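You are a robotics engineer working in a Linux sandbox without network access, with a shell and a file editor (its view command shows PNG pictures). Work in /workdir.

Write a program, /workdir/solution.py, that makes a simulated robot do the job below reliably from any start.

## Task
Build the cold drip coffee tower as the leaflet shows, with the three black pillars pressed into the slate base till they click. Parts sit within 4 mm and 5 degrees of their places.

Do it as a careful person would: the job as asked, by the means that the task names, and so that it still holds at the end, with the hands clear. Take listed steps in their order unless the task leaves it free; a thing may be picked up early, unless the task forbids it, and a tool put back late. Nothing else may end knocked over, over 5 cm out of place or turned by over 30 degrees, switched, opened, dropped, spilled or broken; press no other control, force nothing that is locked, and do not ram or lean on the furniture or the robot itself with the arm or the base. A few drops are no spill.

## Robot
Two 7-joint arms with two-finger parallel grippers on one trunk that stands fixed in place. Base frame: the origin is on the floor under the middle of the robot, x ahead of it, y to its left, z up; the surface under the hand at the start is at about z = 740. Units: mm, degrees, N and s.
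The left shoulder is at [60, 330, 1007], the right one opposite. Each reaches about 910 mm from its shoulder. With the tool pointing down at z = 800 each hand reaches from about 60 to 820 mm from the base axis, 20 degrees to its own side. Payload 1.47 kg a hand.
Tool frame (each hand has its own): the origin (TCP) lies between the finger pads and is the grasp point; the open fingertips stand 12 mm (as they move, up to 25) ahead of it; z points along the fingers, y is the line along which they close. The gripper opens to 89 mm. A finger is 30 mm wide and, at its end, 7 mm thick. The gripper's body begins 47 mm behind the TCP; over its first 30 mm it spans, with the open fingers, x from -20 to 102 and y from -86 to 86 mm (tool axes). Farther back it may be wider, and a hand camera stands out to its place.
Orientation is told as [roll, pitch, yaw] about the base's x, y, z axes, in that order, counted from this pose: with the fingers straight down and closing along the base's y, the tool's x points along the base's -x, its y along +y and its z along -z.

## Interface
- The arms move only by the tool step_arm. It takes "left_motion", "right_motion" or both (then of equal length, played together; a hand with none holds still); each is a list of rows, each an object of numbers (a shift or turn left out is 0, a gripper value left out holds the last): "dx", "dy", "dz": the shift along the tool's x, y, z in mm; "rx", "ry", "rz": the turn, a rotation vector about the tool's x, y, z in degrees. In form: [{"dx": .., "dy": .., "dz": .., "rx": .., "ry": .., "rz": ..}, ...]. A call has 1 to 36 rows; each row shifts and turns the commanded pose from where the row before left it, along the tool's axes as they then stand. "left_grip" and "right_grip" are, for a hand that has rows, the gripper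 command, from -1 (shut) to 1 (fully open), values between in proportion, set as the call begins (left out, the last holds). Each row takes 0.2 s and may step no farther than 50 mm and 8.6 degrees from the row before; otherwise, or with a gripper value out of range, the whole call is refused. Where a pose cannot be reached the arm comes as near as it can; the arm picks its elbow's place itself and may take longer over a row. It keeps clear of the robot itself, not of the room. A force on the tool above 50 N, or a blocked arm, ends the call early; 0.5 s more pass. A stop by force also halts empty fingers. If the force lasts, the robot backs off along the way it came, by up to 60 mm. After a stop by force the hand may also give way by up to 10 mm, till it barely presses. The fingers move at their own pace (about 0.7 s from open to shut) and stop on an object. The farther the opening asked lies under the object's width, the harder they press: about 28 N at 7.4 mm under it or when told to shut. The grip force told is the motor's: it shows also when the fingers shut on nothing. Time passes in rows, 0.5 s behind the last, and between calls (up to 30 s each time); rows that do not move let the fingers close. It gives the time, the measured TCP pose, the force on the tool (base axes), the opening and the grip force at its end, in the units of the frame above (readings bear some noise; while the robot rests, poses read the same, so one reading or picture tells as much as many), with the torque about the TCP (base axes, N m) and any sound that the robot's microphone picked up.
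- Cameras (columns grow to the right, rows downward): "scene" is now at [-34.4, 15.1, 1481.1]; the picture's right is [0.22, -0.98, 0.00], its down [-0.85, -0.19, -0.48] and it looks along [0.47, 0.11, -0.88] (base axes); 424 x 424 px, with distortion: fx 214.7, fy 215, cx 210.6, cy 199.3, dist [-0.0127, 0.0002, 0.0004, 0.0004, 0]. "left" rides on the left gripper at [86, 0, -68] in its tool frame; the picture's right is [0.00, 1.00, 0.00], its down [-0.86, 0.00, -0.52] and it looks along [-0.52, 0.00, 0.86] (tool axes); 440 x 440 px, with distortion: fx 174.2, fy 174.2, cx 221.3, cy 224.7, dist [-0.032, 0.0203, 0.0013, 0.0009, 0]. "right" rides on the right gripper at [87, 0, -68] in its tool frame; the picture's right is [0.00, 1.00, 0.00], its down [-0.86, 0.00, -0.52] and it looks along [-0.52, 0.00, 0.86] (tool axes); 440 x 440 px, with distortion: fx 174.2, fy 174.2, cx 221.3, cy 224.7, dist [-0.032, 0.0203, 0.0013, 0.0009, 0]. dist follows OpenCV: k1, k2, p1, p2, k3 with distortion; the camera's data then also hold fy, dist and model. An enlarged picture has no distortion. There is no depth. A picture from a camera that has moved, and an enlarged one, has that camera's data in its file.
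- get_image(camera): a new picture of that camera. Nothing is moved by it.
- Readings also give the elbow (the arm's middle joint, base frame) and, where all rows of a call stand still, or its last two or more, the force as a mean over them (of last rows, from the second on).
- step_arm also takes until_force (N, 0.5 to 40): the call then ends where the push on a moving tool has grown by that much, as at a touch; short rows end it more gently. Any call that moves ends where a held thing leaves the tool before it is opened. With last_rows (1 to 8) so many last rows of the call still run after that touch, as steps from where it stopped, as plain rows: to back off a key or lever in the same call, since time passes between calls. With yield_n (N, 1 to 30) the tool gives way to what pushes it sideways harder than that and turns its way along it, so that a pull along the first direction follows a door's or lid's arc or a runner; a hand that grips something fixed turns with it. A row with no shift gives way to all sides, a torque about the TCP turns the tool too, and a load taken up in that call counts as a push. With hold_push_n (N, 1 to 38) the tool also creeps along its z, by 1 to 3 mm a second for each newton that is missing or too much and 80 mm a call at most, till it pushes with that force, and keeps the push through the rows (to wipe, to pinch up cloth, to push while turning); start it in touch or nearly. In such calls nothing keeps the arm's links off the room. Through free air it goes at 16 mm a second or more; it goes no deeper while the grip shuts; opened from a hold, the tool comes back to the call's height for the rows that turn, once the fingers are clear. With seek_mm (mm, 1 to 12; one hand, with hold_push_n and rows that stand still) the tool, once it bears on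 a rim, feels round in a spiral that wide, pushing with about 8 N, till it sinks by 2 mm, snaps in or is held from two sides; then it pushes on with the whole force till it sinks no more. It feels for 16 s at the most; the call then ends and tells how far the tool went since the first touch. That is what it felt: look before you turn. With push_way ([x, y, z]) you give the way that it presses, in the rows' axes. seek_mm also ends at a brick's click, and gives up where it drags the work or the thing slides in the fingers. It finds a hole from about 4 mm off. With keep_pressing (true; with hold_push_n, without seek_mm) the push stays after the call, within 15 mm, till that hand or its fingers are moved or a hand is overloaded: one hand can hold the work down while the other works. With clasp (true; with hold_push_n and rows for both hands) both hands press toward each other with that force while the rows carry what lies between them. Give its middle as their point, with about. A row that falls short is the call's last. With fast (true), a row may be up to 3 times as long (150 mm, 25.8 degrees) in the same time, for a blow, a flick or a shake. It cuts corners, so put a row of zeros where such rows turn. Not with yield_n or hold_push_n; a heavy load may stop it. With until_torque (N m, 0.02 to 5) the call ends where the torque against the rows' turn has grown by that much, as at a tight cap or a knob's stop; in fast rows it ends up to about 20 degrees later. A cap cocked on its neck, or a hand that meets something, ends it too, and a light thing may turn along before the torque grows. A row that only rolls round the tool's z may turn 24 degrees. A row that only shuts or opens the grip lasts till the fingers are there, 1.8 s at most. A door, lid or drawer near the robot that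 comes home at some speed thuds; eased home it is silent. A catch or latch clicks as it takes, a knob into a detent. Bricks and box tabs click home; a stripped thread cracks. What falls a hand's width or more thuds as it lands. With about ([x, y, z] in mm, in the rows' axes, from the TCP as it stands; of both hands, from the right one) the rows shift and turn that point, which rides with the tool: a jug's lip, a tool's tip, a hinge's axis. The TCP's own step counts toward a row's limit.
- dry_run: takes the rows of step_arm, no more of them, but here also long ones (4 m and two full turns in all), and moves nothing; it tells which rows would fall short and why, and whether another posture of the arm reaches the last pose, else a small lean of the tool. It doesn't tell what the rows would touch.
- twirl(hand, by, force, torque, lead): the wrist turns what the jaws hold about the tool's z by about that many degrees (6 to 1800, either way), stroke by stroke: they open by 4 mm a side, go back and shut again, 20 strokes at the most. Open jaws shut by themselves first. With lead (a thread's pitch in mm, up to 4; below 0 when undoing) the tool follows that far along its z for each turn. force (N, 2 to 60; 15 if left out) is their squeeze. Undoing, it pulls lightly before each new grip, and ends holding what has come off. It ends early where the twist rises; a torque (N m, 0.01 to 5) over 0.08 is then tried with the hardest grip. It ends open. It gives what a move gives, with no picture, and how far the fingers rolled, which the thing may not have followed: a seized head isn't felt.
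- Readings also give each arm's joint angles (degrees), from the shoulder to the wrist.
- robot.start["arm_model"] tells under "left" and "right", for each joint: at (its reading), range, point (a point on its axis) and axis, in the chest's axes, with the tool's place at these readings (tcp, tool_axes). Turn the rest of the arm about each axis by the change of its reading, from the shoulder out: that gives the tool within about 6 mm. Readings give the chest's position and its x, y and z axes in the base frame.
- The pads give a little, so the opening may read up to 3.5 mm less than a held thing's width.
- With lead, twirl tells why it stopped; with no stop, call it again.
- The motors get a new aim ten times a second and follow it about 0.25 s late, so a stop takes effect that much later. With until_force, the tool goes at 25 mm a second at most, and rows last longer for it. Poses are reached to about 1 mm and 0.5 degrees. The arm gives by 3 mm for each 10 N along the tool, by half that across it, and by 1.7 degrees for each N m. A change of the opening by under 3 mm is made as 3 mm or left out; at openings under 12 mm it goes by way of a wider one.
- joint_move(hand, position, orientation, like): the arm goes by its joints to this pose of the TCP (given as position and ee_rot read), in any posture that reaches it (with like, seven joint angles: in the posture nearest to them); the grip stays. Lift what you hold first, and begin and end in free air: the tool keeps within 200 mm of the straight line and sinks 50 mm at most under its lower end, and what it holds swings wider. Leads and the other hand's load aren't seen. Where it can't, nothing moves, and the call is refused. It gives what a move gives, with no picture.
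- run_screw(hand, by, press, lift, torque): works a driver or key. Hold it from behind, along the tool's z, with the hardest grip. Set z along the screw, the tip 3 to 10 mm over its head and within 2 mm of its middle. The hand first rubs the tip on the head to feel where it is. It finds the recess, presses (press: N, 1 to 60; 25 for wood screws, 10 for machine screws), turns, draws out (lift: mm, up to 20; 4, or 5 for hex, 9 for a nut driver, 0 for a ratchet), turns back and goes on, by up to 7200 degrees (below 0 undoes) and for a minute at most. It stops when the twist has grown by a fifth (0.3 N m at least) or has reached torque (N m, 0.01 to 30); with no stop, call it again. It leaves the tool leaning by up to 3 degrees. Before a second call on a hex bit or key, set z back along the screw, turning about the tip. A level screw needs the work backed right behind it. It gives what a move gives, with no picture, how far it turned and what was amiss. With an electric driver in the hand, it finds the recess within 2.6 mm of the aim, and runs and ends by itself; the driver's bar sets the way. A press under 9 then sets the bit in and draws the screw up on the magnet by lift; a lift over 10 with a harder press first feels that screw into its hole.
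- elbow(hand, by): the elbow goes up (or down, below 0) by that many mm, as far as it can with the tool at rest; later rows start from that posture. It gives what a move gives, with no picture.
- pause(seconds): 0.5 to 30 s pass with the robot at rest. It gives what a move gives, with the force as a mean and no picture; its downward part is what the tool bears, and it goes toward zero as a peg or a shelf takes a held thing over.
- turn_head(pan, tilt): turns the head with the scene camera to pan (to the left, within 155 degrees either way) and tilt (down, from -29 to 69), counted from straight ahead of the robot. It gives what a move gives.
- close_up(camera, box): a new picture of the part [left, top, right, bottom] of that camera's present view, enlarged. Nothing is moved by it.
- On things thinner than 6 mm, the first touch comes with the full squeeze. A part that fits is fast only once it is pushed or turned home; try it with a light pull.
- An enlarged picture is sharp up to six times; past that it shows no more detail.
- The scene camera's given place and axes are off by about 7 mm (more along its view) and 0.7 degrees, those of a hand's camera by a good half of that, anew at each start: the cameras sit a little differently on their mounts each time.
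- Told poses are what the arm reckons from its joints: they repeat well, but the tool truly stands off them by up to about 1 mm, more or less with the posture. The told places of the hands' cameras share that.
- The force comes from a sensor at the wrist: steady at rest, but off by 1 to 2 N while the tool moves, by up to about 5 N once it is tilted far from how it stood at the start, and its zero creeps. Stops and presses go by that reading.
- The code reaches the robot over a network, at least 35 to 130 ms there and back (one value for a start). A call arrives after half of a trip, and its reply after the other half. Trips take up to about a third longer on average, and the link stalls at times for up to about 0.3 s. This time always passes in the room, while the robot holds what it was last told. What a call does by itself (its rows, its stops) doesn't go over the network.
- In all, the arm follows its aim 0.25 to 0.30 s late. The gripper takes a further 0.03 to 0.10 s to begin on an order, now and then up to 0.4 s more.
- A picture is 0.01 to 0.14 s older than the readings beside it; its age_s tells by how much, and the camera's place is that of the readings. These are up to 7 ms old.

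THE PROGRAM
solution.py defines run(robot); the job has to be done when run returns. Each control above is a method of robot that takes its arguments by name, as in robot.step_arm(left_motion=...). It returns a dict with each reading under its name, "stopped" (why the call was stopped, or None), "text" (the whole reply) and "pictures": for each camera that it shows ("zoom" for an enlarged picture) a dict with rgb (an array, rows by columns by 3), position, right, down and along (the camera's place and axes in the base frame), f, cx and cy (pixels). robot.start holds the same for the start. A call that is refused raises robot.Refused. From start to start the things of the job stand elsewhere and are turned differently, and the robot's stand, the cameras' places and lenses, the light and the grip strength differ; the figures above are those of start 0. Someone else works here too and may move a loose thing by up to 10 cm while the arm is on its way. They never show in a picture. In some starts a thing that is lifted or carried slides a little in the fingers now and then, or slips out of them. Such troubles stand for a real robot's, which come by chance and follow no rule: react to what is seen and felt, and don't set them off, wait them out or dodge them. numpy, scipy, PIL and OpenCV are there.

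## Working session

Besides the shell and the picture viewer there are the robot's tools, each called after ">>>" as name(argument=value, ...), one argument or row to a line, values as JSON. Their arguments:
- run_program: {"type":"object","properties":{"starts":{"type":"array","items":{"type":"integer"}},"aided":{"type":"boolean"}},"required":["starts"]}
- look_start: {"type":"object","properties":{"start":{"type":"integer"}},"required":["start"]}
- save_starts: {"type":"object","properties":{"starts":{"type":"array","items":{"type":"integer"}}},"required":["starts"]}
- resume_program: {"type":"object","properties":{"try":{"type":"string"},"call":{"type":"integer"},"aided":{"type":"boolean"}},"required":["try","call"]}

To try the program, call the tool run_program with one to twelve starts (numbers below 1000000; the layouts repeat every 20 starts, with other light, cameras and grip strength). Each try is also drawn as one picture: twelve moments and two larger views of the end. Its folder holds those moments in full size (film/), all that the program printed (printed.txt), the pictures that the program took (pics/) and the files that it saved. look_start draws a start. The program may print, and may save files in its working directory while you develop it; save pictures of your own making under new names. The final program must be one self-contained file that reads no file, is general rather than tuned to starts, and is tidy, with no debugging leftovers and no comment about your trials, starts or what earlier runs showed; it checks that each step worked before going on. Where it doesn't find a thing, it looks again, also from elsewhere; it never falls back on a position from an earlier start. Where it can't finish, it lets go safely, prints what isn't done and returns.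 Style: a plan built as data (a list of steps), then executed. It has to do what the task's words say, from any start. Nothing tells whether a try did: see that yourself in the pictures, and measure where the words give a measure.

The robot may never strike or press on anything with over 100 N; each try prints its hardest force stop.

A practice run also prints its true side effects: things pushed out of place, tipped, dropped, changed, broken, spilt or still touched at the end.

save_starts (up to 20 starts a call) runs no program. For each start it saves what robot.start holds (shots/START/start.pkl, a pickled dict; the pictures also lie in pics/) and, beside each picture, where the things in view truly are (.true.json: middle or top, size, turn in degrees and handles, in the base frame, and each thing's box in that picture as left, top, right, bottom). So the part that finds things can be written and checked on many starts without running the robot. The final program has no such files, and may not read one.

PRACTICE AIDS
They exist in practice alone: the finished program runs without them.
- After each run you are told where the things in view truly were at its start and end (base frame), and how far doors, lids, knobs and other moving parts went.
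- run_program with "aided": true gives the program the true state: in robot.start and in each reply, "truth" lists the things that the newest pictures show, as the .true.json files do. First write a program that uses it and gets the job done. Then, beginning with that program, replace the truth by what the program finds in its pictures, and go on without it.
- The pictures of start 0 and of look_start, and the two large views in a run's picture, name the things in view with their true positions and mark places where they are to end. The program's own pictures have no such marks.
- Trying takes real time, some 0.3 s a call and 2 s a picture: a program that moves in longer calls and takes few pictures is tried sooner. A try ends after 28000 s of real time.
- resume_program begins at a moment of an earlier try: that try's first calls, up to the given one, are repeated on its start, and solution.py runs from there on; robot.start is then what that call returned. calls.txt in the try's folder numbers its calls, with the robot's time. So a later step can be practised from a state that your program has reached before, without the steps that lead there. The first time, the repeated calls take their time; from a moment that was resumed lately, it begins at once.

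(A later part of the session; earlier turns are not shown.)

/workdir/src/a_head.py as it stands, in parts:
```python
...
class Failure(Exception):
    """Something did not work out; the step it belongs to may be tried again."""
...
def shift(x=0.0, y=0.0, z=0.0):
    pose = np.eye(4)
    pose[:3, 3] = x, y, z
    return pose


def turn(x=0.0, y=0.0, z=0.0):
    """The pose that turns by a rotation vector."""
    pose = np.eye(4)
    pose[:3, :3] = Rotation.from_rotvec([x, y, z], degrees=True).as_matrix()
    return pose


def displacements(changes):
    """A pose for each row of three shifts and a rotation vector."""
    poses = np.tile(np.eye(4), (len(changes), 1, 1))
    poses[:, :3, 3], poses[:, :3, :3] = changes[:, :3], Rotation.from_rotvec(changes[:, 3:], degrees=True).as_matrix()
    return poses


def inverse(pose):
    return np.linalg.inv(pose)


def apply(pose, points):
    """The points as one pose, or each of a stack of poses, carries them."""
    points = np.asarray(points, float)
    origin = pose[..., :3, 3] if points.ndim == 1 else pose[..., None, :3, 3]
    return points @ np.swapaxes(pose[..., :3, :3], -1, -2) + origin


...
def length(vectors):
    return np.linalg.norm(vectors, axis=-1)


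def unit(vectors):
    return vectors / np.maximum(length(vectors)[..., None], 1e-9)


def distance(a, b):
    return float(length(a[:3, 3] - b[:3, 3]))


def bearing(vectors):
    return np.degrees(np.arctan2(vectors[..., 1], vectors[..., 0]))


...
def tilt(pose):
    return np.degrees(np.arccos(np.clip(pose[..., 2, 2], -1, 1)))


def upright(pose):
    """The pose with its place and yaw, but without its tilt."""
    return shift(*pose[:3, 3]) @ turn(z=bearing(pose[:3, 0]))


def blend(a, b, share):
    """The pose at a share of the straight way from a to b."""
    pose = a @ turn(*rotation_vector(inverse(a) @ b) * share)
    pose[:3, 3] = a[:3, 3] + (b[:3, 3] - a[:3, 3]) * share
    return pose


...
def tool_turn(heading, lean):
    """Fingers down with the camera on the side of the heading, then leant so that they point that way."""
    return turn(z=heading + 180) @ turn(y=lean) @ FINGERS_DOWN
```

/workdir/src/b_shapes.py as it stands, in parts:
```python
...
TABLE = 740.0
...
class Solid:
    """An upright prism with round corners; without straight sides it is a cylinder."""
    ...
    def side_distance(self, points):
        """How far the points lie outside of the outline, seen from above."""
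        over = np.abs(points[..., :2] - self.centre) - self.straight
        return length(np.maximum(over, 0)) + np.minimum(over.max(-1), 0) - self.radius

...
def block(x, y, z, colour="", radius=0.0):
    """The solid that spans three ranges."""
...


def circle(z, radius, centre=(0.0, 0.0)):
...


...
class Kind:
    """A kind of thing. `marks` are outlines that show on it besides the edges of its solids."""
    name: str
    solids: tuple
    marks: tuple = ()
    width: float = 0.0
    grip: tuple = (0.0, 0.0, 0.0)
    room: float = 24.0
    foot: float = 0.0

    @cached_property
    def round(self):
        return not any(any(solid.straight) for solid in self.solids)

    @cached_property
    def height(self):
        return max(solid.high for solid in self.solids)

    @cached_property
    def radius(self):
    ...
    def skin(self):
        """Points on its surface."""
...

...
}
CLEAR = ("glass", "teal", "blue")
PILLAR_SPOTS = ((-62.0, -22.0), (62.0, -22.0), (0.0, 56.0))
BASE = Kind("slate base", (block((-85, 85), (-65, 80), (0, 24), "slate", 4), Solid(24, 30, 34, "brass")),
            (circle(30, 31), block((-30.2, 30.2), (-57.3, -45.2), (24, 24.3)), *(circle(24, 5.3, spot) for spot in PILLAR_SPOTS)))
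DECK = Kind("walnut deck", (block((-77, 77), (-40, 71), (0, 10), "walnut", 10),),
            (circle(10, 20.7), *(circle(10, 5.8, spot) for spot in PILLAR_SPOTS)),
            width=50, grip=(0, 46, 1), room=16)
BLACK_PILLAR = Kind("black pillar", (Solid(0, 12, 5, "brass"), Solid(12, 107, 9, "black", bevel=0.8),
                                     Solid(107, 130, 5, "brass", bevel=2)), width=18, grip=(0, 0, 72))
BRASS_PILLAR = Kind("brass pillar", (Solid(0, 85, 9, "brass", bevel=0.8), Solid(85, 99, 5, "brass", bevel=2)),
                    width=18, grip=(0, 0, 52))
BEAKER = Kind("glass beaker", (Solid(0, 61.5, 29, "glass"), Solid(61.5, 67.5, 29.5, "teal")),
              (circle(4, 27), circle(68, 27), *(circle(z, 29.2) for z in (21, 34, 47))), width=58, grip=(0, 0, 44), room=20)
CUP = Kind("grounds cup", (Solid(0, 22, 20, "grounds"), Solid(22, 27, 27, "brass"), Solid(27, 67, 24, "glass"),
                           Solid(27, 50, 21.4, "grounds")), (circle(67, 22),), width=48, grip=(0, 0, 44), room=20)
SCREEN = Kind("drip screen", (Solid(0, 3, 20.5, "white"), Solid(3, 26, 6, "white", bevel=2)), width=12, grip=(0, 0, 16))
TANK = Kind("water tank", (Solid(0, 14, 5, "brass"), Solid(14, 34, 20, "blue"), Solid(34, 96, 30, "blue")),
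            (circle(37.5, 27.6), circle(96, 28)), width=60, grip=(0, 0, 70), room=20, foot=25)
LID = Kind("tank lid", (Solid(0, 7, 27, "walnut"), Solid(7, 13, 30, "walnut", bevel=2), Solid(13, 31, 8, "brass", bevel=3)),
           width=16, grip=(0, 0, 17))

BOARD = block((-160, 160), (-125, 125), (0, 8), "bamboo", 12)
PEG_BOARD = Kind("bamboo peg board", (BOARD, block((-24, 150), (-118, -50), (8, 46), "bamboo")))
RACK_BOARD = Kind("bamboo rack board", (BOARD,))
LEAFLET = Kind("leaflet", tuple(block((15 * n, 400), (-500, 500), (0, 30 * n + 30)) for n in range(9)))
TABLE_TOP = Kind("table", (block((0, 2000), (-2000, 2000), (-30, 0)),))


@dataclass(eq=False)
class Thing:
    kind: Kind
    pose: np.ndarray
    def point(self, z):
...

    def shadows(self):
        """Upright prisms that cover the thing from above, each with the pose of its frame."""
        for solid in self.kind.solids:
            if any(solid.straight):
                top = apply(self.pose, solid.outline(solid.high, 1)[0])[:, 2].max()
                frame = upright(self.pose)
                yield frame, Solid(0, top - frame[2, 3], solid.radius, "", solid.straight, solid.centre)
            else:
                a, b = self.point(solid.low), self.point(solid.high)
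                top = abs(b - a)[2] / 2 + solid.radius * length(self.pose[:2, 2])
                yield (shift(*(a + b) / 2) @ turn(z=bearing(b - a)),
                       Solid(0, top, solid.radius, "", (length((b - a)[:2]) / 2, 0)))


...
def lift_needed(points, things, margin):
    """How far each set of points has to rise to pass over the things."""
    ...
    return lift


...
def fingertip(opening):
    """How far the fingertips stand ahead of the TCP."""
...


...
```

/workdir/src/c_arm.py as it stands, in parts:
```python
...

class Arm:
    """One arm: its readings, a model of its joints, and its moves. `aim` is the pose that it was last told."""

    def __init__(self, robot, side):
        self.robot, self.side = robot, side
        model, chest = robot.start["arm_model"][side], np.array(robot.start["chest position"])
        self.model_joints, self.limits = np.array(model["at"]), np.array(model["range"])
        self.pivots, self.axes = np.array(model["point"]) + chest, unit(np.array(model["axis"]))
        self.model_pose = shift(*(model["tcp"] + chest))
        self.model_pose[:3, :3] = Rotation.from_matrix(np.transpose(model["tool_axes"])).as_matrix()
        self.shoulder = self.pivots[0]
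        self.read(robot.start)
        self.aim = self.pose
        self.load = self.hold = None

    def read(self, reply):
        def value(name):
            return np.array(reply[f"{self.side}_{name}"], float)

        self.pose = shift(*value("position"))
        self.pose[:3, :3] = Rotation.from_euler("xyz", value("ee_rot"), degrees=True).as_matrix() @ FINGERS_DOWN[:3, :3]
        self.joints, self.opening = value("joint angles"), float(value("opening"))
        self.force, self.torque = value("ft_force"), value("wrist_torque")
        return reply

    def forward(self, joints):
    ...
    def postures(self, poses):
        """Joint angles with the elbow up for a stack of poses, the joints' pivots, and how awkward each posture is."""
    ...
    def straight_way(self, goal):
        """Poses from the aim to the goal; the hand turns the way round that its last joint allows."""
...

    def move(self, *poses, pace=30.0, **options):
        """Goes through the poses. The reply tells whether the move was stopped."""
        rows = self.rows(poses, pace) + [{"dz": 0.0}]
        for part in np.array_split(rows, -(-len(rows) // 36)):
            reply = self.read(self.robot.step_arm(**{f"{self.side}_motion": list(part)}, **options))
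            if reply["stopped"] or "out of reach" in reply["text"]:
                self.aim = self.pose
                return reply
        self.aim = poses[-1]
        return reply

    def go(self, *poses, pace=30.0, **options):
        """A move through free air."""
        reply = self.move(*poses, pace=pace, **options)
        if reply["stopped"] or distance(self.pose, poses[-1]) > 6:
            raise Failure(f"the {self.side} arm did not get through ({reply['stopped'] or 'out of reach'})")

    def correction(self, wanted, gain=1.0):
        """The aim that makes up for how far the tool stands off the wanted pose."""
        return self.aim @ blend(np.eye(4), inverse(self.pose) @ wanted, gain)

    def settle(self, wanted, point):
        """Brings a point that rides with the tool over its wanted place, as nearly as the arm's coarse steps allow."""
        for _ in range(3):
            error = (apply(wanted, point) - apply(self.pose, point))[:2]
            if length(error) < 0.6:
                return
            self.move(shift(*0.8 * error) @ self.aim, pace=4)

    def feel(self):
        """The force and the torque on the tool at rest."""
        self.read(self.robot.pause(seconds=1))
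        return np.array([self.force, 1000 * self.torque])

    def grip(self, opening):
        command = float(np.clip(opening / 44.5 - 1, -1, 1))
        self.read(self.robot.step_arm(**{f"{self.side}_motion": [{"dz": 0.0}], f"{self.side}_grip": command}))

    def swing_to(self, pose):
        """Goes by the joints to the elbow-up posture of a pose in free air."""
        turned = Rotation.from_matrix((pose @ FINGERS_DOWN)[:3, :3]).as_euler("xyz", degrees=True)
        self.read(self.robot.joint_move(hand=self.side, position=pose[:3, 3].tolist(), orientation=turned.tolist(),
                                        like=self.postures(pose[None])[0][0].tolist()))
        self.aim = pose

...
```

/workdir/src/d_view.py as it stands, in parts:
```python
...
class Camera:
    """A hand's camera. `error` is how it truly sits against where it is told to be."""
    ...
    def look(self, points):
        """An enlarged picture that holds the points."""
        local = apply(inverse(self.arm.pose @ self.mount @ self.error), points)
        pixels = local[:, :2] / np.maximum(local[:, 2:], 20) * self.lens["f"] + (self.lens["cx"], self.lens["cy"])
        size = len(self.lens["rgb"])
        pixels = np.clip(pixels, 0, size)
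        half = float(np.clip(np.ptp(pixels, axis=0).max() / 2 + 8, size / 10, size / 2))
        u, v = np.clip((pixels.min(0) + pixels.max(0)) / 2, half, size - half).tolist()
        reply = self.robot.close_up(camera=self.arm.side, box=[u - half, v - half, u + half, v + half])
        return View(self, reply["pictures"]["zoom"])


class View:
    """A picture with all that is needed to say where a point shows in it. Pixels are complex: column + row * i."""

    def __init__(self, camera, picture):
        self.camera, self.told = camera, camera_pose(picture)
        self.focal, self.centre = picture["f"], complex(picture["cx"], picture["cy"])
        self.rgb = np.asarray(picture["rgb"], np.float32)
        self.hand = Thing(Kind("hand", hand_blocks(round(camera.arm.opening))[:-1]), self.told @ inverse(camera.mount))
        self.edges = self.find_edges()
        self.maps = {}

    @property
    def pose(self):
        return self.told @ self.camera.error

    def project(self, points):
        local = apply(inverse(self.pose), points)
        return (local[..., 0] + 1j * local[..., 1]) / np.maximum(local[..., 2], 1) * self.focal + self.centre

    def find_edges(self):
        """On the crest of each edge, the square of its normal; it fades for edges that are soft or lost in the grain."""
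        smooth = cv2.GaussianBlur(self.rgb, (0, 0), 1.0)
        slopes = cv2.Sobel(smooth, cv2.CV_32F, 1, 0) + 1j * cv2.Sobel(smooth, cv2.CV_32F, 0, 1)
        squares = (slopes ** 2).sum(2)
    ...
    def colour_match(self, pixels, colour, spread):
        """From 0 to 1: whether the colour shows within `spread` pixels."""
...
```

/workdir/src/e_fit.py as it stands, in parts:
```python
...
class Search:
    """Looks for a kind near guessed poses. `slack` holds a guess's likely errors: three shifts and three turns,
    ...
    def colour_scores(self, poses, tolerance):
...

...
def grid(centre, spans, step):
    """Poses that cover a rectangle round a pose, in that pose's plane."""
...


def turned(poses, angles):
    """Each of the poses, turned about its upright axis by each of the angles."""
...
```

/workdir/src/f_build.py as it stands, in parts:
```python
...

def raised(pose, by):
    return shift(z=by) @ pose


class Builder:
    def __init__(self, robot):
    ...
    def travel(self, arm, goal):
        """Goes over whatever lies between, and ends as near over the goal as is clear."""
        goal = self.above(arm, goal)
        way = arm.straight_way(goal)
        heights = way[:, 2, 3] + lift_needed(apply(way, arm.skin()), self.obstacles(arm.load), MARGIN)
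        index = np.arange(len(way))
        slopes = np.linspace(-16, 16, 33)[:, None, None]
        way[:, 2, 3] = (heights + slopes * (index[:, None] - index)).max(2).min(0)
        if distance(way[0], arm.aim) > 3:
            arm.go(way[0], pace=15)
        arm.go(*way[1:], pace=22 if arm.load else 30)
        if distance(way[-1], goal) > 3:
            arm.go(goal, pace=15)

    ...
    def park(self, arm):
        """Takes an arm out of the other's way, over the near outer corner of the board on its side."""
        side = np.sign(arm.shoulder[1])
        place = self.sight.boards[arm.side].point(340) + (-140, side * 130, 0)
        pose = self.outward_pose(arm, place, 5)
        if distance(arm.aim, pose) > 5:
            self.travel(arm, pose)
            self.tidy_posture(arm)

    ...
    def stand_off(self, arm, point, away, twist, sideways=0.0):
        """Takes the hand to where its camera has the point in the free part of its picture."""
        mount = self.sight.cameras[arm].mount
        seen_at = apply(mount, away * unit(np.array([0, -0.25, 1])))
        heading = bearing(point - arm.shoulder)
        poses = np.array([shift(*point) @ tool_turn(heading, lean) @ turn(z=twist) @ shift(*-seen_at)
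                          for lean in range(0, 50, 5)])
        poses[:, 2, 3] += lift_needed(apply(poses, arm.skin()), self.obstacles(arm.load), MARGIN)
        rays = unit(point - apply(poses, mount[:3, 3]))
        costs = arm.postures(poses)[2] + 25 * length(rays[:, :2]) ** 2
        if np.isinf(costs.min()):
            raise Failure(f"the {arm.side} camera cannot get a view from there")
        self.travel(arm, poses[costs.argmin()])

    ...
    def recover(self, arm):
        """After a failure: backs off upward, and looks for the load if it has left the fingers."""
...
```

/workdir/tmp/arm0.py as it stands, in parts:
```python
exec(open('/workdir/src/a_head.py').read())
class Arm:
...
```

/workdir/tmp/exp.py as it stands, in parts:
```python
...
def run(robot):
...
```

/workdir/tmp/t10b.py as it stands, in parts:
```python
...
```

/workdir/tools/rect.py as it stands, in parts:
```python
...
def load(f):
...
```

```bash
cd /workdir && cp -r src tmp/src_old && git mv 2>/dev/null; mv src/f_build.py src/g_build.py; mv src/g_plan.py src/h_plan.py
python3 - <<'E'
import re
def sub(path, old, new, count=1):
    s=open(path).read(); assert old in s, (path, old); open(path,'w').write(s.replace(old,new,count))
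A='src/a_head.py'; B='src/b_shapes.py'; C='src/c_arm.py'; D='src/d_view.py'; E='src/e_fit.py'
sub(A,'''def displacements(''','''def raised(pose, by):
    return shift(z=by) @ pose


def displacements(''')
sub(B,'''    """A kind of thing. `marks` are outlines that show on it besides the edges of its solids."""''',
'''    """A kind of thing. `marks` are outlines that show on it besides the edges of its solids. The fingertips go to
    `grip`, where it is `width` thick, opened wider by `room`. It enters its seat with the point at height `foot`,
    lies `packed` over the table in its holder, and may rest tilted by about `wobble`."""''')
sub(B,'''    foot: float = 0.0
''','''    foot: float = 0.0
    packed: float = 8.0
    wobble: float = 1.0
''')
sub(B,'''CLEAR = ("glass", "teal", "blue")''','''CLEAR = ("air", "glass", "teal", "blue")''')
sub(B,'''*(circle(24, 5.3, spot) for spot in PILLAR_SPOTS)))''','''*(circle(24, 5.3, spot) for spot in PILLAR_SPOTS)),
            packed=0, wobble=0.1)''')
sub(B,'''grip=(0, 46, 1), room=16)''','''grip=(0, 46, 1), room=16, packed=20, wobble=0.5)''')
sub(B,'''width=18, grip=(0, 0, 72))''','''width=18, grip=(0, 0, 72), packed=10)''')
sub(B,'''width=48, grip=(0, 0, 44), room=20)''','''width=48, grip=(0, 0, 44), room=20, packed=24)''')
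sub(B,'''width=12, grip=(0, 0, 16))''','''width=12, grip=(0, 0, 16), wobble=4)''')
sub(B,'''room=20, foot=25)''','''room=20, foot=25, packed=12)''')
sub(B,'''width=16, grip=(0, 0, 17))''','''width=16, grip=(0, 0, 17), wobble=4)''')
sub(B,'''LEAFLET = Kind("leaflet", tuple(block((15 * n, 400), (-500, 500), (0, 30 * n + 30)) for n in range(9)))
''','''HOLDER = Kind("pillar holder", (Solid(0, 13, 11, "air"),))
CLUTTER = Kind("parts not yet made out", (block((-175, 175), (-140, 140), (0, 140), "air"),))
LEAFLET = Kind("leaflet", tuple(block((15 * n, 400), (-500, 500), (0, 30 * n + 30), "air") for n in range(9)))
''')
sub(B,'''

@dataclass(eq=False)''','''KITS = {RACK_BOARD: (BLACK_PILLAR,) * 3 + (DECK,) * 2, PEG_BOARD: (BRASS_PILLAR,) * 3 + (CUP, TANK, LID, SCREEN, BEAKER)}


@dataclass(eq=False)''')
sub(B,'''    def shadows(self):''','''    @property
    def middle(self):
        return self.point(self.kind.height / 2)

    def shadows(self):''')
s=open(B).read()
s+='''

def side_grasp(kind, spin):
    """The tool's pose in a round part's frame to hold it from the side, leaving its usual grip free for the other hand."""
    beyond_axis = min(kind.radius - 2.5, 14)
    return shift(z=kind.grip[2] - 22) @ tool_turn(spin, -90) @ shift(z=beyond_axis - fingertip(2 * kind.radius))


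def is_sideways(grasp):
    return tilt(grasp) < 110


def jaw_width(kind, grasp):
    return 2 * kind.radius if is_sideways(grasp) else kind.width
'''
open(B,'w').write(s)

sub(C,'''    """One arm: its readings, a model of its joints, and its moves. `aim` is the pose that it was last told."""''',
'''    """One arm: its readings, a model of its joints, and its moves. `aim` is the pose that it was last told,
    `load` the thing in its hand, `hold` that thing's pose in the tool's frame, and `source` where it was taken."""''')
sub(C,'''        self.read(robot.start)
        self.aim = self.pose
        self.load = self.hold = None
''','''        self.inward = -np.sign(self.shoulder[1])
        self.load = self.hold = self.source = None
        self.clicked = False
        self.read(robot.start)
        self.aim = self.pose
        self.camera = Camera(robot, self)
''')
sub(C,'''        self.force, self.torque = value("ft_force"), value("wrist_torque")
        return reply
''','''        self.force = value("ft_force")
        self.clicked |= "snap" in reply.get("text", "")
        if self.load:
            self.load.pose = self.pose @ self.hold
        return reply

    def step(self, rows, **options):
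        return self.read(self.robot.step_arm(**{f"{self.side}_motion": rows}, **options))

    def has_lost_load(self):
        return bool(self.load) and self.opening < jaw_width(self.load.kind, self.hold) - 4
''')
s=open(C).read()
a=s.index('    def move(self'); b=s.index('    def swing_to')
s=s[:a]+'''    def move(self, *poses, pace=30.0, **options):
        """Goes through the poses, and tells what stopped the move, if anything did."""
        rows = self.rows(poses, pace) + [STILL]
        for part in np.array_split(rows, -(-len(rows) // 36)):
            reply = self.step(list(part), **options)
            stopped = reply["stopped"] or ("out of reach" if "out of reach" in reply["text"] else None)
            if stopped:
                break
        self.aim = self.pose if stopped else poses[-1]
        if self.has_lost_load():
            raise Failure(f"the {self.load.kind.name} slipped out of the fingers")
        return stopped

    def go(self, *poses, pace=30.0, **options):
        """A move through free air."""
        stopped = self.move(*poses, pace=pace, **options)
        if distance(self.pose, poses[-1]) > 4:
            self.aim = self.pose
            raise Failure(f"the {self.side} arm did not get through ({stopped or 'it fell short'})")

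    def correction(self, wanted, gain=1.0):
        """The aim that makes up for how far the tool stands off the wanted pose."""
        return self.aim @ blend(np.eye(4), inverse(self.pose) @ wanted, gain)

    def settle(self, wanted, point):
        """Brings a point that rides with the tool over its wanted place, as nearly as the arm's coarse steps allow."""
        for _ in range(3):
            error = (apply(wanted, point) - apply(self.pose, point))[:2]
            if length(error) < 0.6:
                return
            self.move(shift(*0.8 * error) @ self.aim, pace=4)

    def seek(self):
        """Feels round for a hole under the load."""
        reply = self.step([STILL] * 5, hold_push_n=6, seek_mm=4, push_way=(-self.aim[2, :3]).tolist())
        if not reply["stopped"]:
            self.move(raised(self.aim, 5), pace=3)
        self.aim = self.pose

    def grip(self, opening):
        self.step([STILL], **{f"{self.side}_grip": float(np.clip(opening / 44.5 - 1, -1, 1))})

'''+s[b:]
s=s.replace('''

class Arm:''','''

STILL = {"dz": 0.0}


class Arm:''')
open(C,'w').write(s)
sub(D,'''        reply = self.robot.close_up(camera=self.arm.side, box=[u - half, v - half, u + half, v + half])
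''','''        reply = self.arm.read(self.robot.close_up(camera=self.arm.side, box=[u - half, v - half, u + half, v + half]))
''')
sub(D,'''        return View(self, reply["pictures"]["zoom"])
''','''        return View(self, reply["pictures"]["zoom"])

    def look_at(self, *things):
        return self.look(np.vstack([apply(thing.pose, thing.kind.skin) for thing in things]))
''')
E
python3 - <<'E'
import pickle
d=pickle.load(open('/workdir/runs/011_start0/data.pkl','rb'))
print([ (n,name,list(r)[:6]) for n,name,r in d['calls'] if name in('close_up','get_image')][:3])
print(d['start']['arm_model']['left']['range'], d['start'].keys())
print(d['shots'][0]['pic'].keys(), d['shots'][3]['pic'].keys())
E
python3 tmp/t10b.py
```

```text
[(5, 'get_image', ['stopped', 'taken', 'truth']), (6, 'get_image', ['stopped', 'taken', 'truth']), (11, 'close_up', ['stopped', '1.94 times; it has an f, cx and cy of its own', 'truth'])]
[[-175.0, 175.0], [-116.0, 118.0], [-175.0, 175.0], [-3.0, 181.0], [-175.0, 175.0], [-95.0, 178.0], [-175.0, 175.0]] dict_keys(['stopped', 'text', 'clock', 'left_position', 'left_ee_rot', 'left_ft_force', 'left_wrist_torque', 'left_opening', 'left_gripper_force', 'left_joint angles', 'left_elbow', 'right_position', 'right_ee_rot', 'right_ft_force', 'right_wrist_torque', 'right_opening', 'right_gripper_force', 'right_joint angles', 'right_elbow', 'chest position', 'chest axes', 'head pan, tilt', 'truth', 'pictures', 'arm_model'])
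dict_keys(['position', 'right', 'down', 'along', 'f', 'cx', 'cy', 'fy', 'dist', 'model', 'age_s', 'rgb']) dict_keys(['position', 'right', 'down', 'along', 'f', 'cx', 'cy', 'age_s', 'rgb'])
black pillar load      28 28 e [-1.01  0.22 -0.36] sd [1.97 0.52 0.29] tilt 0.4/4.9 share 0.50/0.55 seen 147.0 false 0.11/0.21 col 0.35/0.48 t0.4
black pillar measure   25 25 e [-0.57 -0.18  0.03] sd [0.99 0.89 0.1 ] tilt 0.5/2.4 share 0.53/0.67 seen 173.0 false 0.18/0.25 col 0.43/0.58 t0.5
black pillar measure+  57 41 e [-0.3  -0.31  0.  ] sd [0.85 0.71 0.03] tilt 0.2/1.4 share 0.48/0.63 seen 38.0 false 0.17/0.45 col 0.12/0.48 t0.5
black pillar spot      26 26 e [-0.65 -0.33  0.03] sd [0.86 0.79 0.07] tilt 0.2/0.4 share 0.60/0.68 seen 173.0 false 0.19/0.27 col 0.43/0.54 t0.5
brass pillar load      12 12 e [-0.48  0.62 -0.45] sd [0.4  0.44 0.2 ] tilt 0.4/0.6 share 0.54/0.62 seen 139.0 false 0.16/0.51 col 0.32/0.40 t0.2
brass pillar measure   12 12 e [-0.19 -0.11  0.01] sd [0.39 0.58 0.05] tilt 0.1/0.7 share 0.48/0.61 seen 162.0 false 0.18/0.36 col 0.31/0.48 t0.2
brass pillar measure+  21 13 e [-0.79  0.43 -0.01] sd [0.82 0.86 0.05] tilt 0.2/0.3 share 0.49/0.60 seen 125.0 false 0.13/0.31 col 0.24/0.37 t0.2
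brass pillar spot      12 12 e [-0.78 -0.17  0.07] sd [0.4  0.41 0.02] tilt 0.1/0.2 share 0.60/0.65 seen 148.0 false 0.15/0.24 col 0.66/0.74 t0.2
drip screen  load      8 8 e [-0.75  0.25  0.1 ] sd [0.53 0.39 0.18] tilt 0.5/0.7 share 0.57/0.66 seen 100.0 false 0.14/0.20 col 0.12/0.22 t0.1
drip screen  measure   4 4 e [-0.67 -0.28 -0.05] sd [0.39 0.4  0.04] tilt 0.3/0.4 share 0.61/0.67 seen 99.0 false 0.17/0.32 col 0.40/0.66 t0.2
drip screen  spot      8 8 e [-0.36  0.1  -0.09] sd [0.3  0.62 0.03] tilt 0.2/0.3 share 0.63/0.67 seen 115.0 false 0.10/0.15 col 0.54/0.81 t0.2
glass beaker load      9 9 e [-0.42  0.18 -0.11] sd [0.34 0.43 0.5 ] tilt 0.2/0.7 share 0.45/0.58 seen 435.0 false 0.18/0.22 col 0.51/0.61 t0.2
glass beaker measure   9 9 e [-0.24  0.25  0.28] sd [0.95 0.58 0.31] tilt 0.2/0.7 share 0.60/0.66 seen 363.0 false 0.23/0.38 col 0.53/0.59 t0.2
glass beaker spot      9 9 e [-0.48  0.08  0.14] sd [0.5  0.69 0.19] tilt 0.2/0.3 share 0.55/0.62 seen 441.0 false 0.20/0.34 col 0.64/0.71 t0.2
grounds cup  load      8 8 e [-0.39  0.32 -0.36] sd [0.92 0.42 0.35] tilt 0.2/1.7 share 0.50/0.60 seen 242.0 false 0.11/0.30 col 0.27/0.42 t0.6
grounds cup  measure   8 8 e [-0.39  0.15 -0.03] sd [0.72 0.41 0.1 ] tilt 0.1/0.3 share 0.51/0.59 seen 247.0 false 0.12/0.24 col 0.47/0.58 t0.4
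grounds cup  measure+  8 8 e [-0.35 -0.11  0.02] sd [0.84 0.4  0.06] tilt 0.1/0.2 share 0.49/0.62 seen 216.0 false 0.09/0.18 col 0.36/0.54 t0.4
grounds cup  spot      8 8 e [-0.64  0.1   0.12] sd [0.54 0.67 0.07] tilt 0.3/0.4 share 0.49/0.57 seen 232.0 false 0.21/0.25 col 0.43/0.50 t0.5
slate base   measure+  37 37 e [-0.2   0.1   0.09] sd [0.7  0.81 0.22] tilt 0.0/0.0 share 0.54/0.70 seen 190.0 false 0.23/0.38 col 0.16/0.52 t0.4
tank lid     load      4 4 e [ 0.02  0.47 -0.27] sd [0.42 0.41 0.38] tilt 0.2/0.4 share 0.61/0.65 seen 136.0 false 0.13/0.15 col 0.32/0.34 t0.5
tank lid     measure   4 4 e [-0.46  0.07 -0.03] sd [0.19 0.26 0.03] tilt 0.2/0.2 share 0.60/0.67 seen 150.0 false 0.08/0.11 col 0.63/0.70 t0.4
tank lid     spot      4 4 e [-0.27 -0.34  0.28] sd [0.23 0.47 0.08] tilt 0.2/0.3 share 0.64/0.70 seen 168.0 false 0.10/0.12 col 0.60/0.65 t0.5
walnut deck  load      12 12 e [ 0.05  0.39 -0.56] sd [1.05 0.45 0.29] tilt 0.2/1.2 share 0.62/0.71 seen 136.0 false 0.13/0.25 col 0.30/0.55 t0.2
walnut deck  measure   12 12 e [-0.32 -0.27  0.6 ] sd [0.52 0.96 0.42] tilt 0.1/0.2 share 0.66/0.73 seen 140.0 false 0.18/0.26 col 0.45/0.62 t0.3
walnut deck  measure+  12 12 e [0.14 0.25 0.35] sd [0.72 0.45 0.14] tilt 0.0/0.1 share 0.58/0.70 seen 124.0 false 0.15/0.21 col 0.55/0.69 t0.3
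walnut deck  spot      13 13 e [-0.12 -0.17  0.56] sd [0.56 0.82 0.29] tilt 0.1/0.2 share 0.66/0.73 seen 163.0 false 0.19/0.27 col 0.58/0.71 t0.2
water tank   load      4 4 e [0.18 0.3  0.18] sd [0.87 0.53 0.33] tilt 0.5/0.7 share 0.46/0.47 seen 348.0 false 0.12/0.18 col 0.65/0.69 t0.5
water tank   measure   4 4 e [-0.09 -0.39  0.24] sd [0.14 0.35 0.08] tilt 0.2/0.2 share 0.57/0.63 seen 267.0 false 0.15/0.19 col 0.58/0.66 t0.3
water tank   measure+  4 4 e [ 0.16 -0.14 -0.03] sd [0.26 0.21 0.11] tilt 0.2/0.2 share 0.55/0.60 seen 159.0 false 0.19/0.21 col 0.51/0.69 t0.3
water tank   spot      4 4 e [-0.21 -0.06  0.2 ] sd [0.33 0.45 0.09] tilt 0.1/0.2 share 0.58/0.60 seen 267.0 false 0.14/0.17 col 0.58/0.64 t0.2
('012_start21', 30, 'black pillar', np.float64(0.6), 173, [-4.4, -0.9, 0.5])
('012_start21', 32, 'black pillar', np.float64(0.56), 182, [6.5, 3.4, -0.3])
('012_start21', 34, 'black pillar', np.float64(0.54), 182, [6.0, 3.3, -0.0])
('012_start21', 35, 'black pillar', np.float64(0.59), 174, [-2.9, -0.9, -0.3])
('012_start21', 36, 'black pillar', np.float64(0.59), 173, [-3.8, -1.5, 0.1])
```

```bash
cd /workdir && sed -i 's/reply = self.arm.read(self.robot.close_up(\(.*\)))$/reply = self.robot.close_up(\1)/' src/d_view.py && grep -n "close_up" src/d_view.py
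cat > src/f_scene.py <<'E'
# ---------------------------------------------------------------- what is where

SURE = 0.4


class Scene:
    """The things on the table, as far as the pictures have told."""

    def __init__(self):
        self.fixtures, self.boards, self.parts, self.base = [Thing(TABLE_TOP, shift(z=TABLE))], [], [], None

    def besides(self, *left_out):
        things = [*self.fixtures, *self.boards, *self.parts, self.base]
        return [thing for thing in things if thing and thing not in left_out]

    def board_of(self, arm):
        return min(self.boards, key=lambda board: arm.inward * board.pose[1, 3])

    def ground(self, points, *left_out):
        """The height of the topmost flat thing at each point."""
        flat = [thing for thing in self.besides(*left_out) if not thing.kind.round and thing.kind not in (LEAFLET, CLUTTER)]
        return TABLE + lift_needed((points * (1, 1, 0) + (0, 0, TABLE))[:, None], flat, 0)

    # -- the first survey

    def find_furniture(self, views):
        """Finds the two boards and the base between them. The leaflet stands somewhere behind them."""
        def wood(pose):
            points = grid(raised(pose, 30), (140, 100), 10)[:, :3, 3]
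            return max(view.colour_match(view.project(points), "walnut", 0).mean() for view in views)

        places, plates = grid(shift(560, 0, TABLE), (250, 600), 16), []
        for _ in KITS:
            match = Search(RACK_BOARD, views, (4, 4, 1, 0, 0, 1.5)).run(*turned(places, range(0, 180, 6)))
            if match.share < SURE:
                raise Failure("a board is not to be seen")
            plates.append(raised(match.pose, TABLE - match.pose[2, 3]))
            places = places[BOARD.side_distance(apply(inverse(match.pose), places[:, :3, 3])) > 100]
        between = shift(*np.mean(plates, 0)[:3, 3])
        match = Search(BASE, views, (2.5, 2.5, 1, 0, 0, 2.5)).run(*turned(grid(between, (200, 160), 10), range(0, 360, 10)))
        if match.share < 0.25:
            raise Failure("the base is not to be seen")
        self.base, self.parts = Thing(BASE, raised(match.pose, TABLE - match.pose[2, 3])), []
        self.boards = [Thing(kind, pose) for kind, pose in zip((PEG_BOARD, RACK_BOARD), sorted(plates, key=wood))]
        self.fixtures[1:] = [Thing(LEAFLET, shift(175) @ between), *(Thing(CLUTTER, pose) for pose in plates)]

    def calibrate(self, views):
        """Works out how a camera sits on its hand, and where the base is, from several views of the base."""
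        camera, points = views[0].camera, BASE.solids[0].outline(24, 0.5)[0]

        def misses(change):
            camera.error, moved = displacements(change.reshape(2, 6))
            placed = apply(guess @ moved, points)
            errors = np.ravel([(view.project(placed) - pixels) / view.focal * distance(view.pose, guess) for view, pixels in shown])
            return np.r_[errors.real, errors.imag, change / (4, 4, 4, 0.5, 0.5, 0.5, 50, 50, 0.5, 0.1, 0.1, 20)]

        for slack, needed in (((8, 8, 4, 0.4, 0.4, 1.5), 2), ((3, 3, 2, 0.4, 0.4, 1), 3)):
            guess = self.base.pose
            matches = [Search(BASE, [view], slack).run(guess) for view in views]
            shown = [(view, view.project(apply(match.pose, points))) for view, match in zip(views, matches) if match.share > 0.55]
            if len(shown) < needed:
                raise Failure("the base is not where it seemed to be")
            camera.error, moved = displacements(least_squares(misses, np.zeros(12), loss="soft_l1").x.reshape(2, 6))
            self.base.pose = guess @ moved

    def find_kit(self, board, views):
        """Finds the parts that come on a board."""
        match = Search(RACK_BOARD, views, (5, 5, 0.3, 0, 0, 1)).run(board.pose)
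        found = []
        for kind in KITS[board.kind]:
            places = grid(raised(board.pose, kind.packed), *(((230, 195), 6) if kind.round else ((130, 90), 10)))
            guesses = self.vacant(kind, places if kind.round else turned(places, range(0, 360, 10)), found)
            best = self.best_match(kind, views, [(guesses, 2 * kind.wobble if kind.wobble > 1 else kind.wobble)], found)
            if not best:
                raise Failure(f"a {kind.name} is not to be seen")
            found.append(Thing(kind, best.pose))
        self.fixtures = [thing for thing in self.fixtures if thing.kind is not CLUTTER or distance(thing.pose, board.pose) > 1]
        self.fixtures += [Thing(HOLDER, upright(part.pose)) for part in found if part.kind in (BLACK_PILLAR, BRASS_PILLAR)]
        board.pose = match.pose if match.share > SURE else board.pose
        for part in found:
            if part.kind is CUP and apply(inverse(board.pose), part.middle)[1] > 0:
                board.pose = board.pose @ turn(z=180)
        self.parts += found
        for part in found:
            self.bring_to_rest(part)

    # -- searching

    def vacant(self, kind, poses, parts):
        """The poses at which a thing would not stand inside one of the parts."""
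        middles = apply(poses, (0, 0, kind.height / 2))
        free = np.ones(len(poses), bool)
        for part in parts:
            if part.kind.round == kind.round:
                free &= length((middles - part.middle)[:, :2]) > min(kind.radius, part.kind.radius, 50) + 10
        return poses[free]

    def best_match(self, kind, views, choices, others):
        """What the views bear out best, in outline and colour, of several sets of guesses with their likely tilts."""
        best = None
        for guesses, wobble in choices:
            aside = 1.5 if kind.round else 2.5
            search = Search(kind, views, (aside, aside, 1.5 + wobble / 4, wobble, wobble, 0 if kind.round else 2.5), others)
            match = search.run(*guesses)
            coloured = search.colour_scores(match.pose[None], 0)[0] > 0.12
            if coloured and match.share > (best.share if best else 0.33):
                best = match
        return best

    def bring_to_rest(self, thing):
        """A thing that seems all but upright, on the ground or in its holder, is taken to be just so."""
        levels = np.array([TABLE + thing.kind.packed, *self.ground(thing.middle[None], thing)])
        level = levels[np.abs(levels - thing.pose[2, 3]).argmin()]
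        if tilt(thing.pose) < 2 + thing.kind.wobble / 2 and abs(level - thing.pose[2, 3]) < 4:
            thing.pose = upright(shift(*thing.middle[:2], level) @ turn(z=bearing(thing.pose[:3, 0])))

    def find_again(self, thing, views, centre):
        """Looks for a thing that was moved or has fallen: straight below its last place, or anyhow round a centre."""
        kind = thing.kind
        places = grid(shift(*centre[:2]), (150, 150), 6 if kind.round else 10)
        places[:, 2, 3] = self.ground(places[:, :3, 3], thing)
        choices = [([raised(thing.pose, -fall) for fall in range(0, 200, 6)], 3)]
        for lean in (0, 30, 60, 90, 130) if kind.round else (0,):
            lying = turn(y=lean) @ shift(z=-kind.height / 2)
            lying = raised(lying, -apply(lying, kind.skin)[:, 2].min())
            guesses = turned(places, range(0, 360, 12) if lean or not kind.round else (0,)) @ lying
            choices.append((self.vacant(kind, guesses, [part for part in self.parts if part is not thing]), 0.1 if kind is BASE else 6))
        best = self.best_match(kind, views, choices, self.besides(thing))
        if best:
            thing.pose = best.pose
            self.bring_to_rest(thing)
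        return bool(best)

    # -- close looks

    def measure(self, arm, things):
        """Refines the things' poses from a close picture. Returns those that are in sight, but not where they should be."""
        view, missing = arm.camera.look_at(*things), []
        for thing in things:
            kind = thing.kind
            slack = (3, 3, 0.7, kind.wobble, kind.wobble, 0 if kind.round else 1)
            match = Search(kind, [view], slack, self.besides(thing)).run(thing.pose)
            if match.share > SURE:
                thing.pose = match.pose
            elif match.seen > 25 or len(things) == 1:
                missing.append(thing)
        return missing

    def measure_load(self, arm):
        """Finds how the load sits in the fingers: it may have slid or swung between them."""
        load, view = arm.load, arm.camera.look_at(arm.load)
        pads = inverse(arm.hold) @ shift(z=fingertip(arm.opening) - 12)
        for slack in ((2.5, 0.8, 1.5, 0.5, 2.5, 0.5), (5, 0.8, 5, 0.5, 8, 0.5)):
            match = Search(load.kind, [view], slack, pivot=pads).run(load.pose)
            if match.share > SURE:
                load.pose, arm.hold = match.pose, inverse(arm.pose) @ match.pose
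                return
E
cat > src/g_build.py <<'E'
# ---------------------------------------------------------------- getting about

MARGIN = 18.0
FALLEN = 35.0


class Mover:
    """Takes the hands about without touching anything, and to where their cameras see what is wanted."""

    def __init__(self, robot):
        self.arms = [Arm(robot, "left"), Arm(robot, "right")]
        self.scene = Scene()

    def other(self, arm):
        return self.arms[1 - self.arms.index(arm)]

    def arms_for(self, point):
        """Both arms, first the one on whose side of the base the point lies."""
        return sorted(self.arms, key=lambda arm: arm.inward * (point[1] - self.scene.base.pose[1, 3]))

    def lifts(self, arm, poses):
        """How far each pose has to rise for the hand and its load to be clear of everything."""
        return lift_needed(apply(poses, arm.skin()), self.scene.besides(arm.load), MARGIN)

    def above(self, arm, pose):
        return raised(pose, self.lifts(arm, pose[None])[0])

    def travel(self, arm, goal):
        """Goes over whatever lies between, and ends as near over the goal as is clear."""
        goal = self.above(arm, goal)
        way = arm.straight_way(goal)
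        heights = way[:, 2, 3] + self.lifts(arm, way)
        index = np.arange(len(way))
        slopes = np.linspace(-16, 16, 33)[:, None, None]
        way[:, 2, 3] = (heights + slopes * (index[:, None] - index)).max(2).min(0)
        if distance(way[0], arm.aim) > 3:
            arm.go(way[0], pace=15)
        arm.go(*way[1:], pace=22 if arm.load else 30)
        if distance(way[-1], goal) > 3:
            arm.go(goal, pace=15)

    def park(self, arm):
        """Takes an arm out of the other's way, over the near outer corner of the board on its side."""
        pose = arm.facing_out(self.scene.board_of(arm).point(340) - (140, arm.inward * 130, 0), 5)
        if distance(arm.aim, pose) > 5:
            self.travel(arm, pose)
            if abs(arm.joints[2]) > 12:
                arm.swing_to(pose)

    def stand_off(self, arm, point, away, twist):
        """Takes the hand to where its camera has the point in the free part of its picture."""
        self.park(self.other(arm))
        seen_at = apply(arm.camera.mount, away * unit(np.array([0, -0.25, 1])))
        heading = bearing(point - arm.shoulder)
        poses = np.array([shift(*point) @ tool_turn(heading, lean) @ turn(z=twist * arm.inward) @ shift(*-seen_at)
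                          for lean in range(0, 50, 5)])
        poses[:, 2, 3] += self.lifts(arm, poses)
        rays = unit(point - apply(poses, arm.camera.mount[:3, 3]))
        costs = arm.postures(poses)[2] + 25 * length(rays[:, :2]) ** 2
        if np.isinf(costs.min()):
            raise Failure(f"the {arm.side} camera cannot get a view from there")
        self.travel(arm, poses[costs.argmin()])

    def views(self, arm, point, outline, standpoints):
        """Pictures of what lies inside an outline, from each distance and twist of the hand."""
        views = []
        for away, twist in standpoints:
            self.stand_off(arm, point, away, twist)
            views.append(arm.camera.look(outline))
        return views

    def overview(self, ahead, inward):
        """A wide picture from each hand, high over the table."""
        for arm in self.arms:
            arm.go(raised(arm.aim, max(TABLE + 370 - arm.aim[2, 3], 1)))
        for arm in self.arms[::-1]:
            arm.swing_to(arm.facing_out(arm.shoulder * (1, 1, 0) + (ahead, arm.inward * inward, TABLE + 370), 25))
        return [arm.camera.look() for arm in self.arms]

    def survey(self, ahead, inward, twist):
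        """Finds everything on the table, and how the cameras sit on the hands."""
        scene = self.scene
        scene.find_furniture(self.overview(ahead, inward))
        for arm in self.arms:
            self.park(arm)
        for arm in self.arms[::-1]:
            board, base = scene.board_of(arm), scene.base
            outline = apply(board.pose, BOARD.outline(60, 1, inset=-30)[0])
            kit = self.views(arm, board.point(30), outline, ((440, twist), (400, twist + 70)))
            outline = apply(base.pose, BASE.solids[0].outline(12, 1, inset=-15)[0])
            scene.calibrate(self.views(arm, base.point(24), outline, ((260, 100), (330, 0), (200, 0), (260, -100))))
            scene.find_kit(board, kit)

    def look_round(self):
        for standpoint in ((400, 0, 0), (320, 100, -40), (470, 60, 35)):
            try:
                return self.survey(*standpoint)
            except Failure as failure:
                trouble = failure
        raise trouble

    def look_for(self, arm, thing):
        """Looks for a thing that is not where it was: round that place first, then farther off."""
        last = thing.middle
        for offset in ((0, 0), (-40, 0), (0, 200), (0, -200), (180, 0), (-180, 0)):
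            centre = np.array([*(last[:2] + offset), TABLE + 30])
            outline = centre + circle(0, 190).outline(0, 1)[0]
            for looker in (arm, self.other(arm)):
                try:
                    views = self.views(looker, centre, outline, ((400, -offset[0] / 4 - 30), (360, 50)))
                except Failure:
                    self.recover()
                    continue
                if self.scene.find_again(thing, views, centre):
                    return
                break
        raise Failure(f"the {thing.kind.name} is nowhere to be seen")
E

```

```text
28:        reply = self.robot.close_up(camera=self.arm.side, box=[u - half, v - half, u + half, v + half])
```

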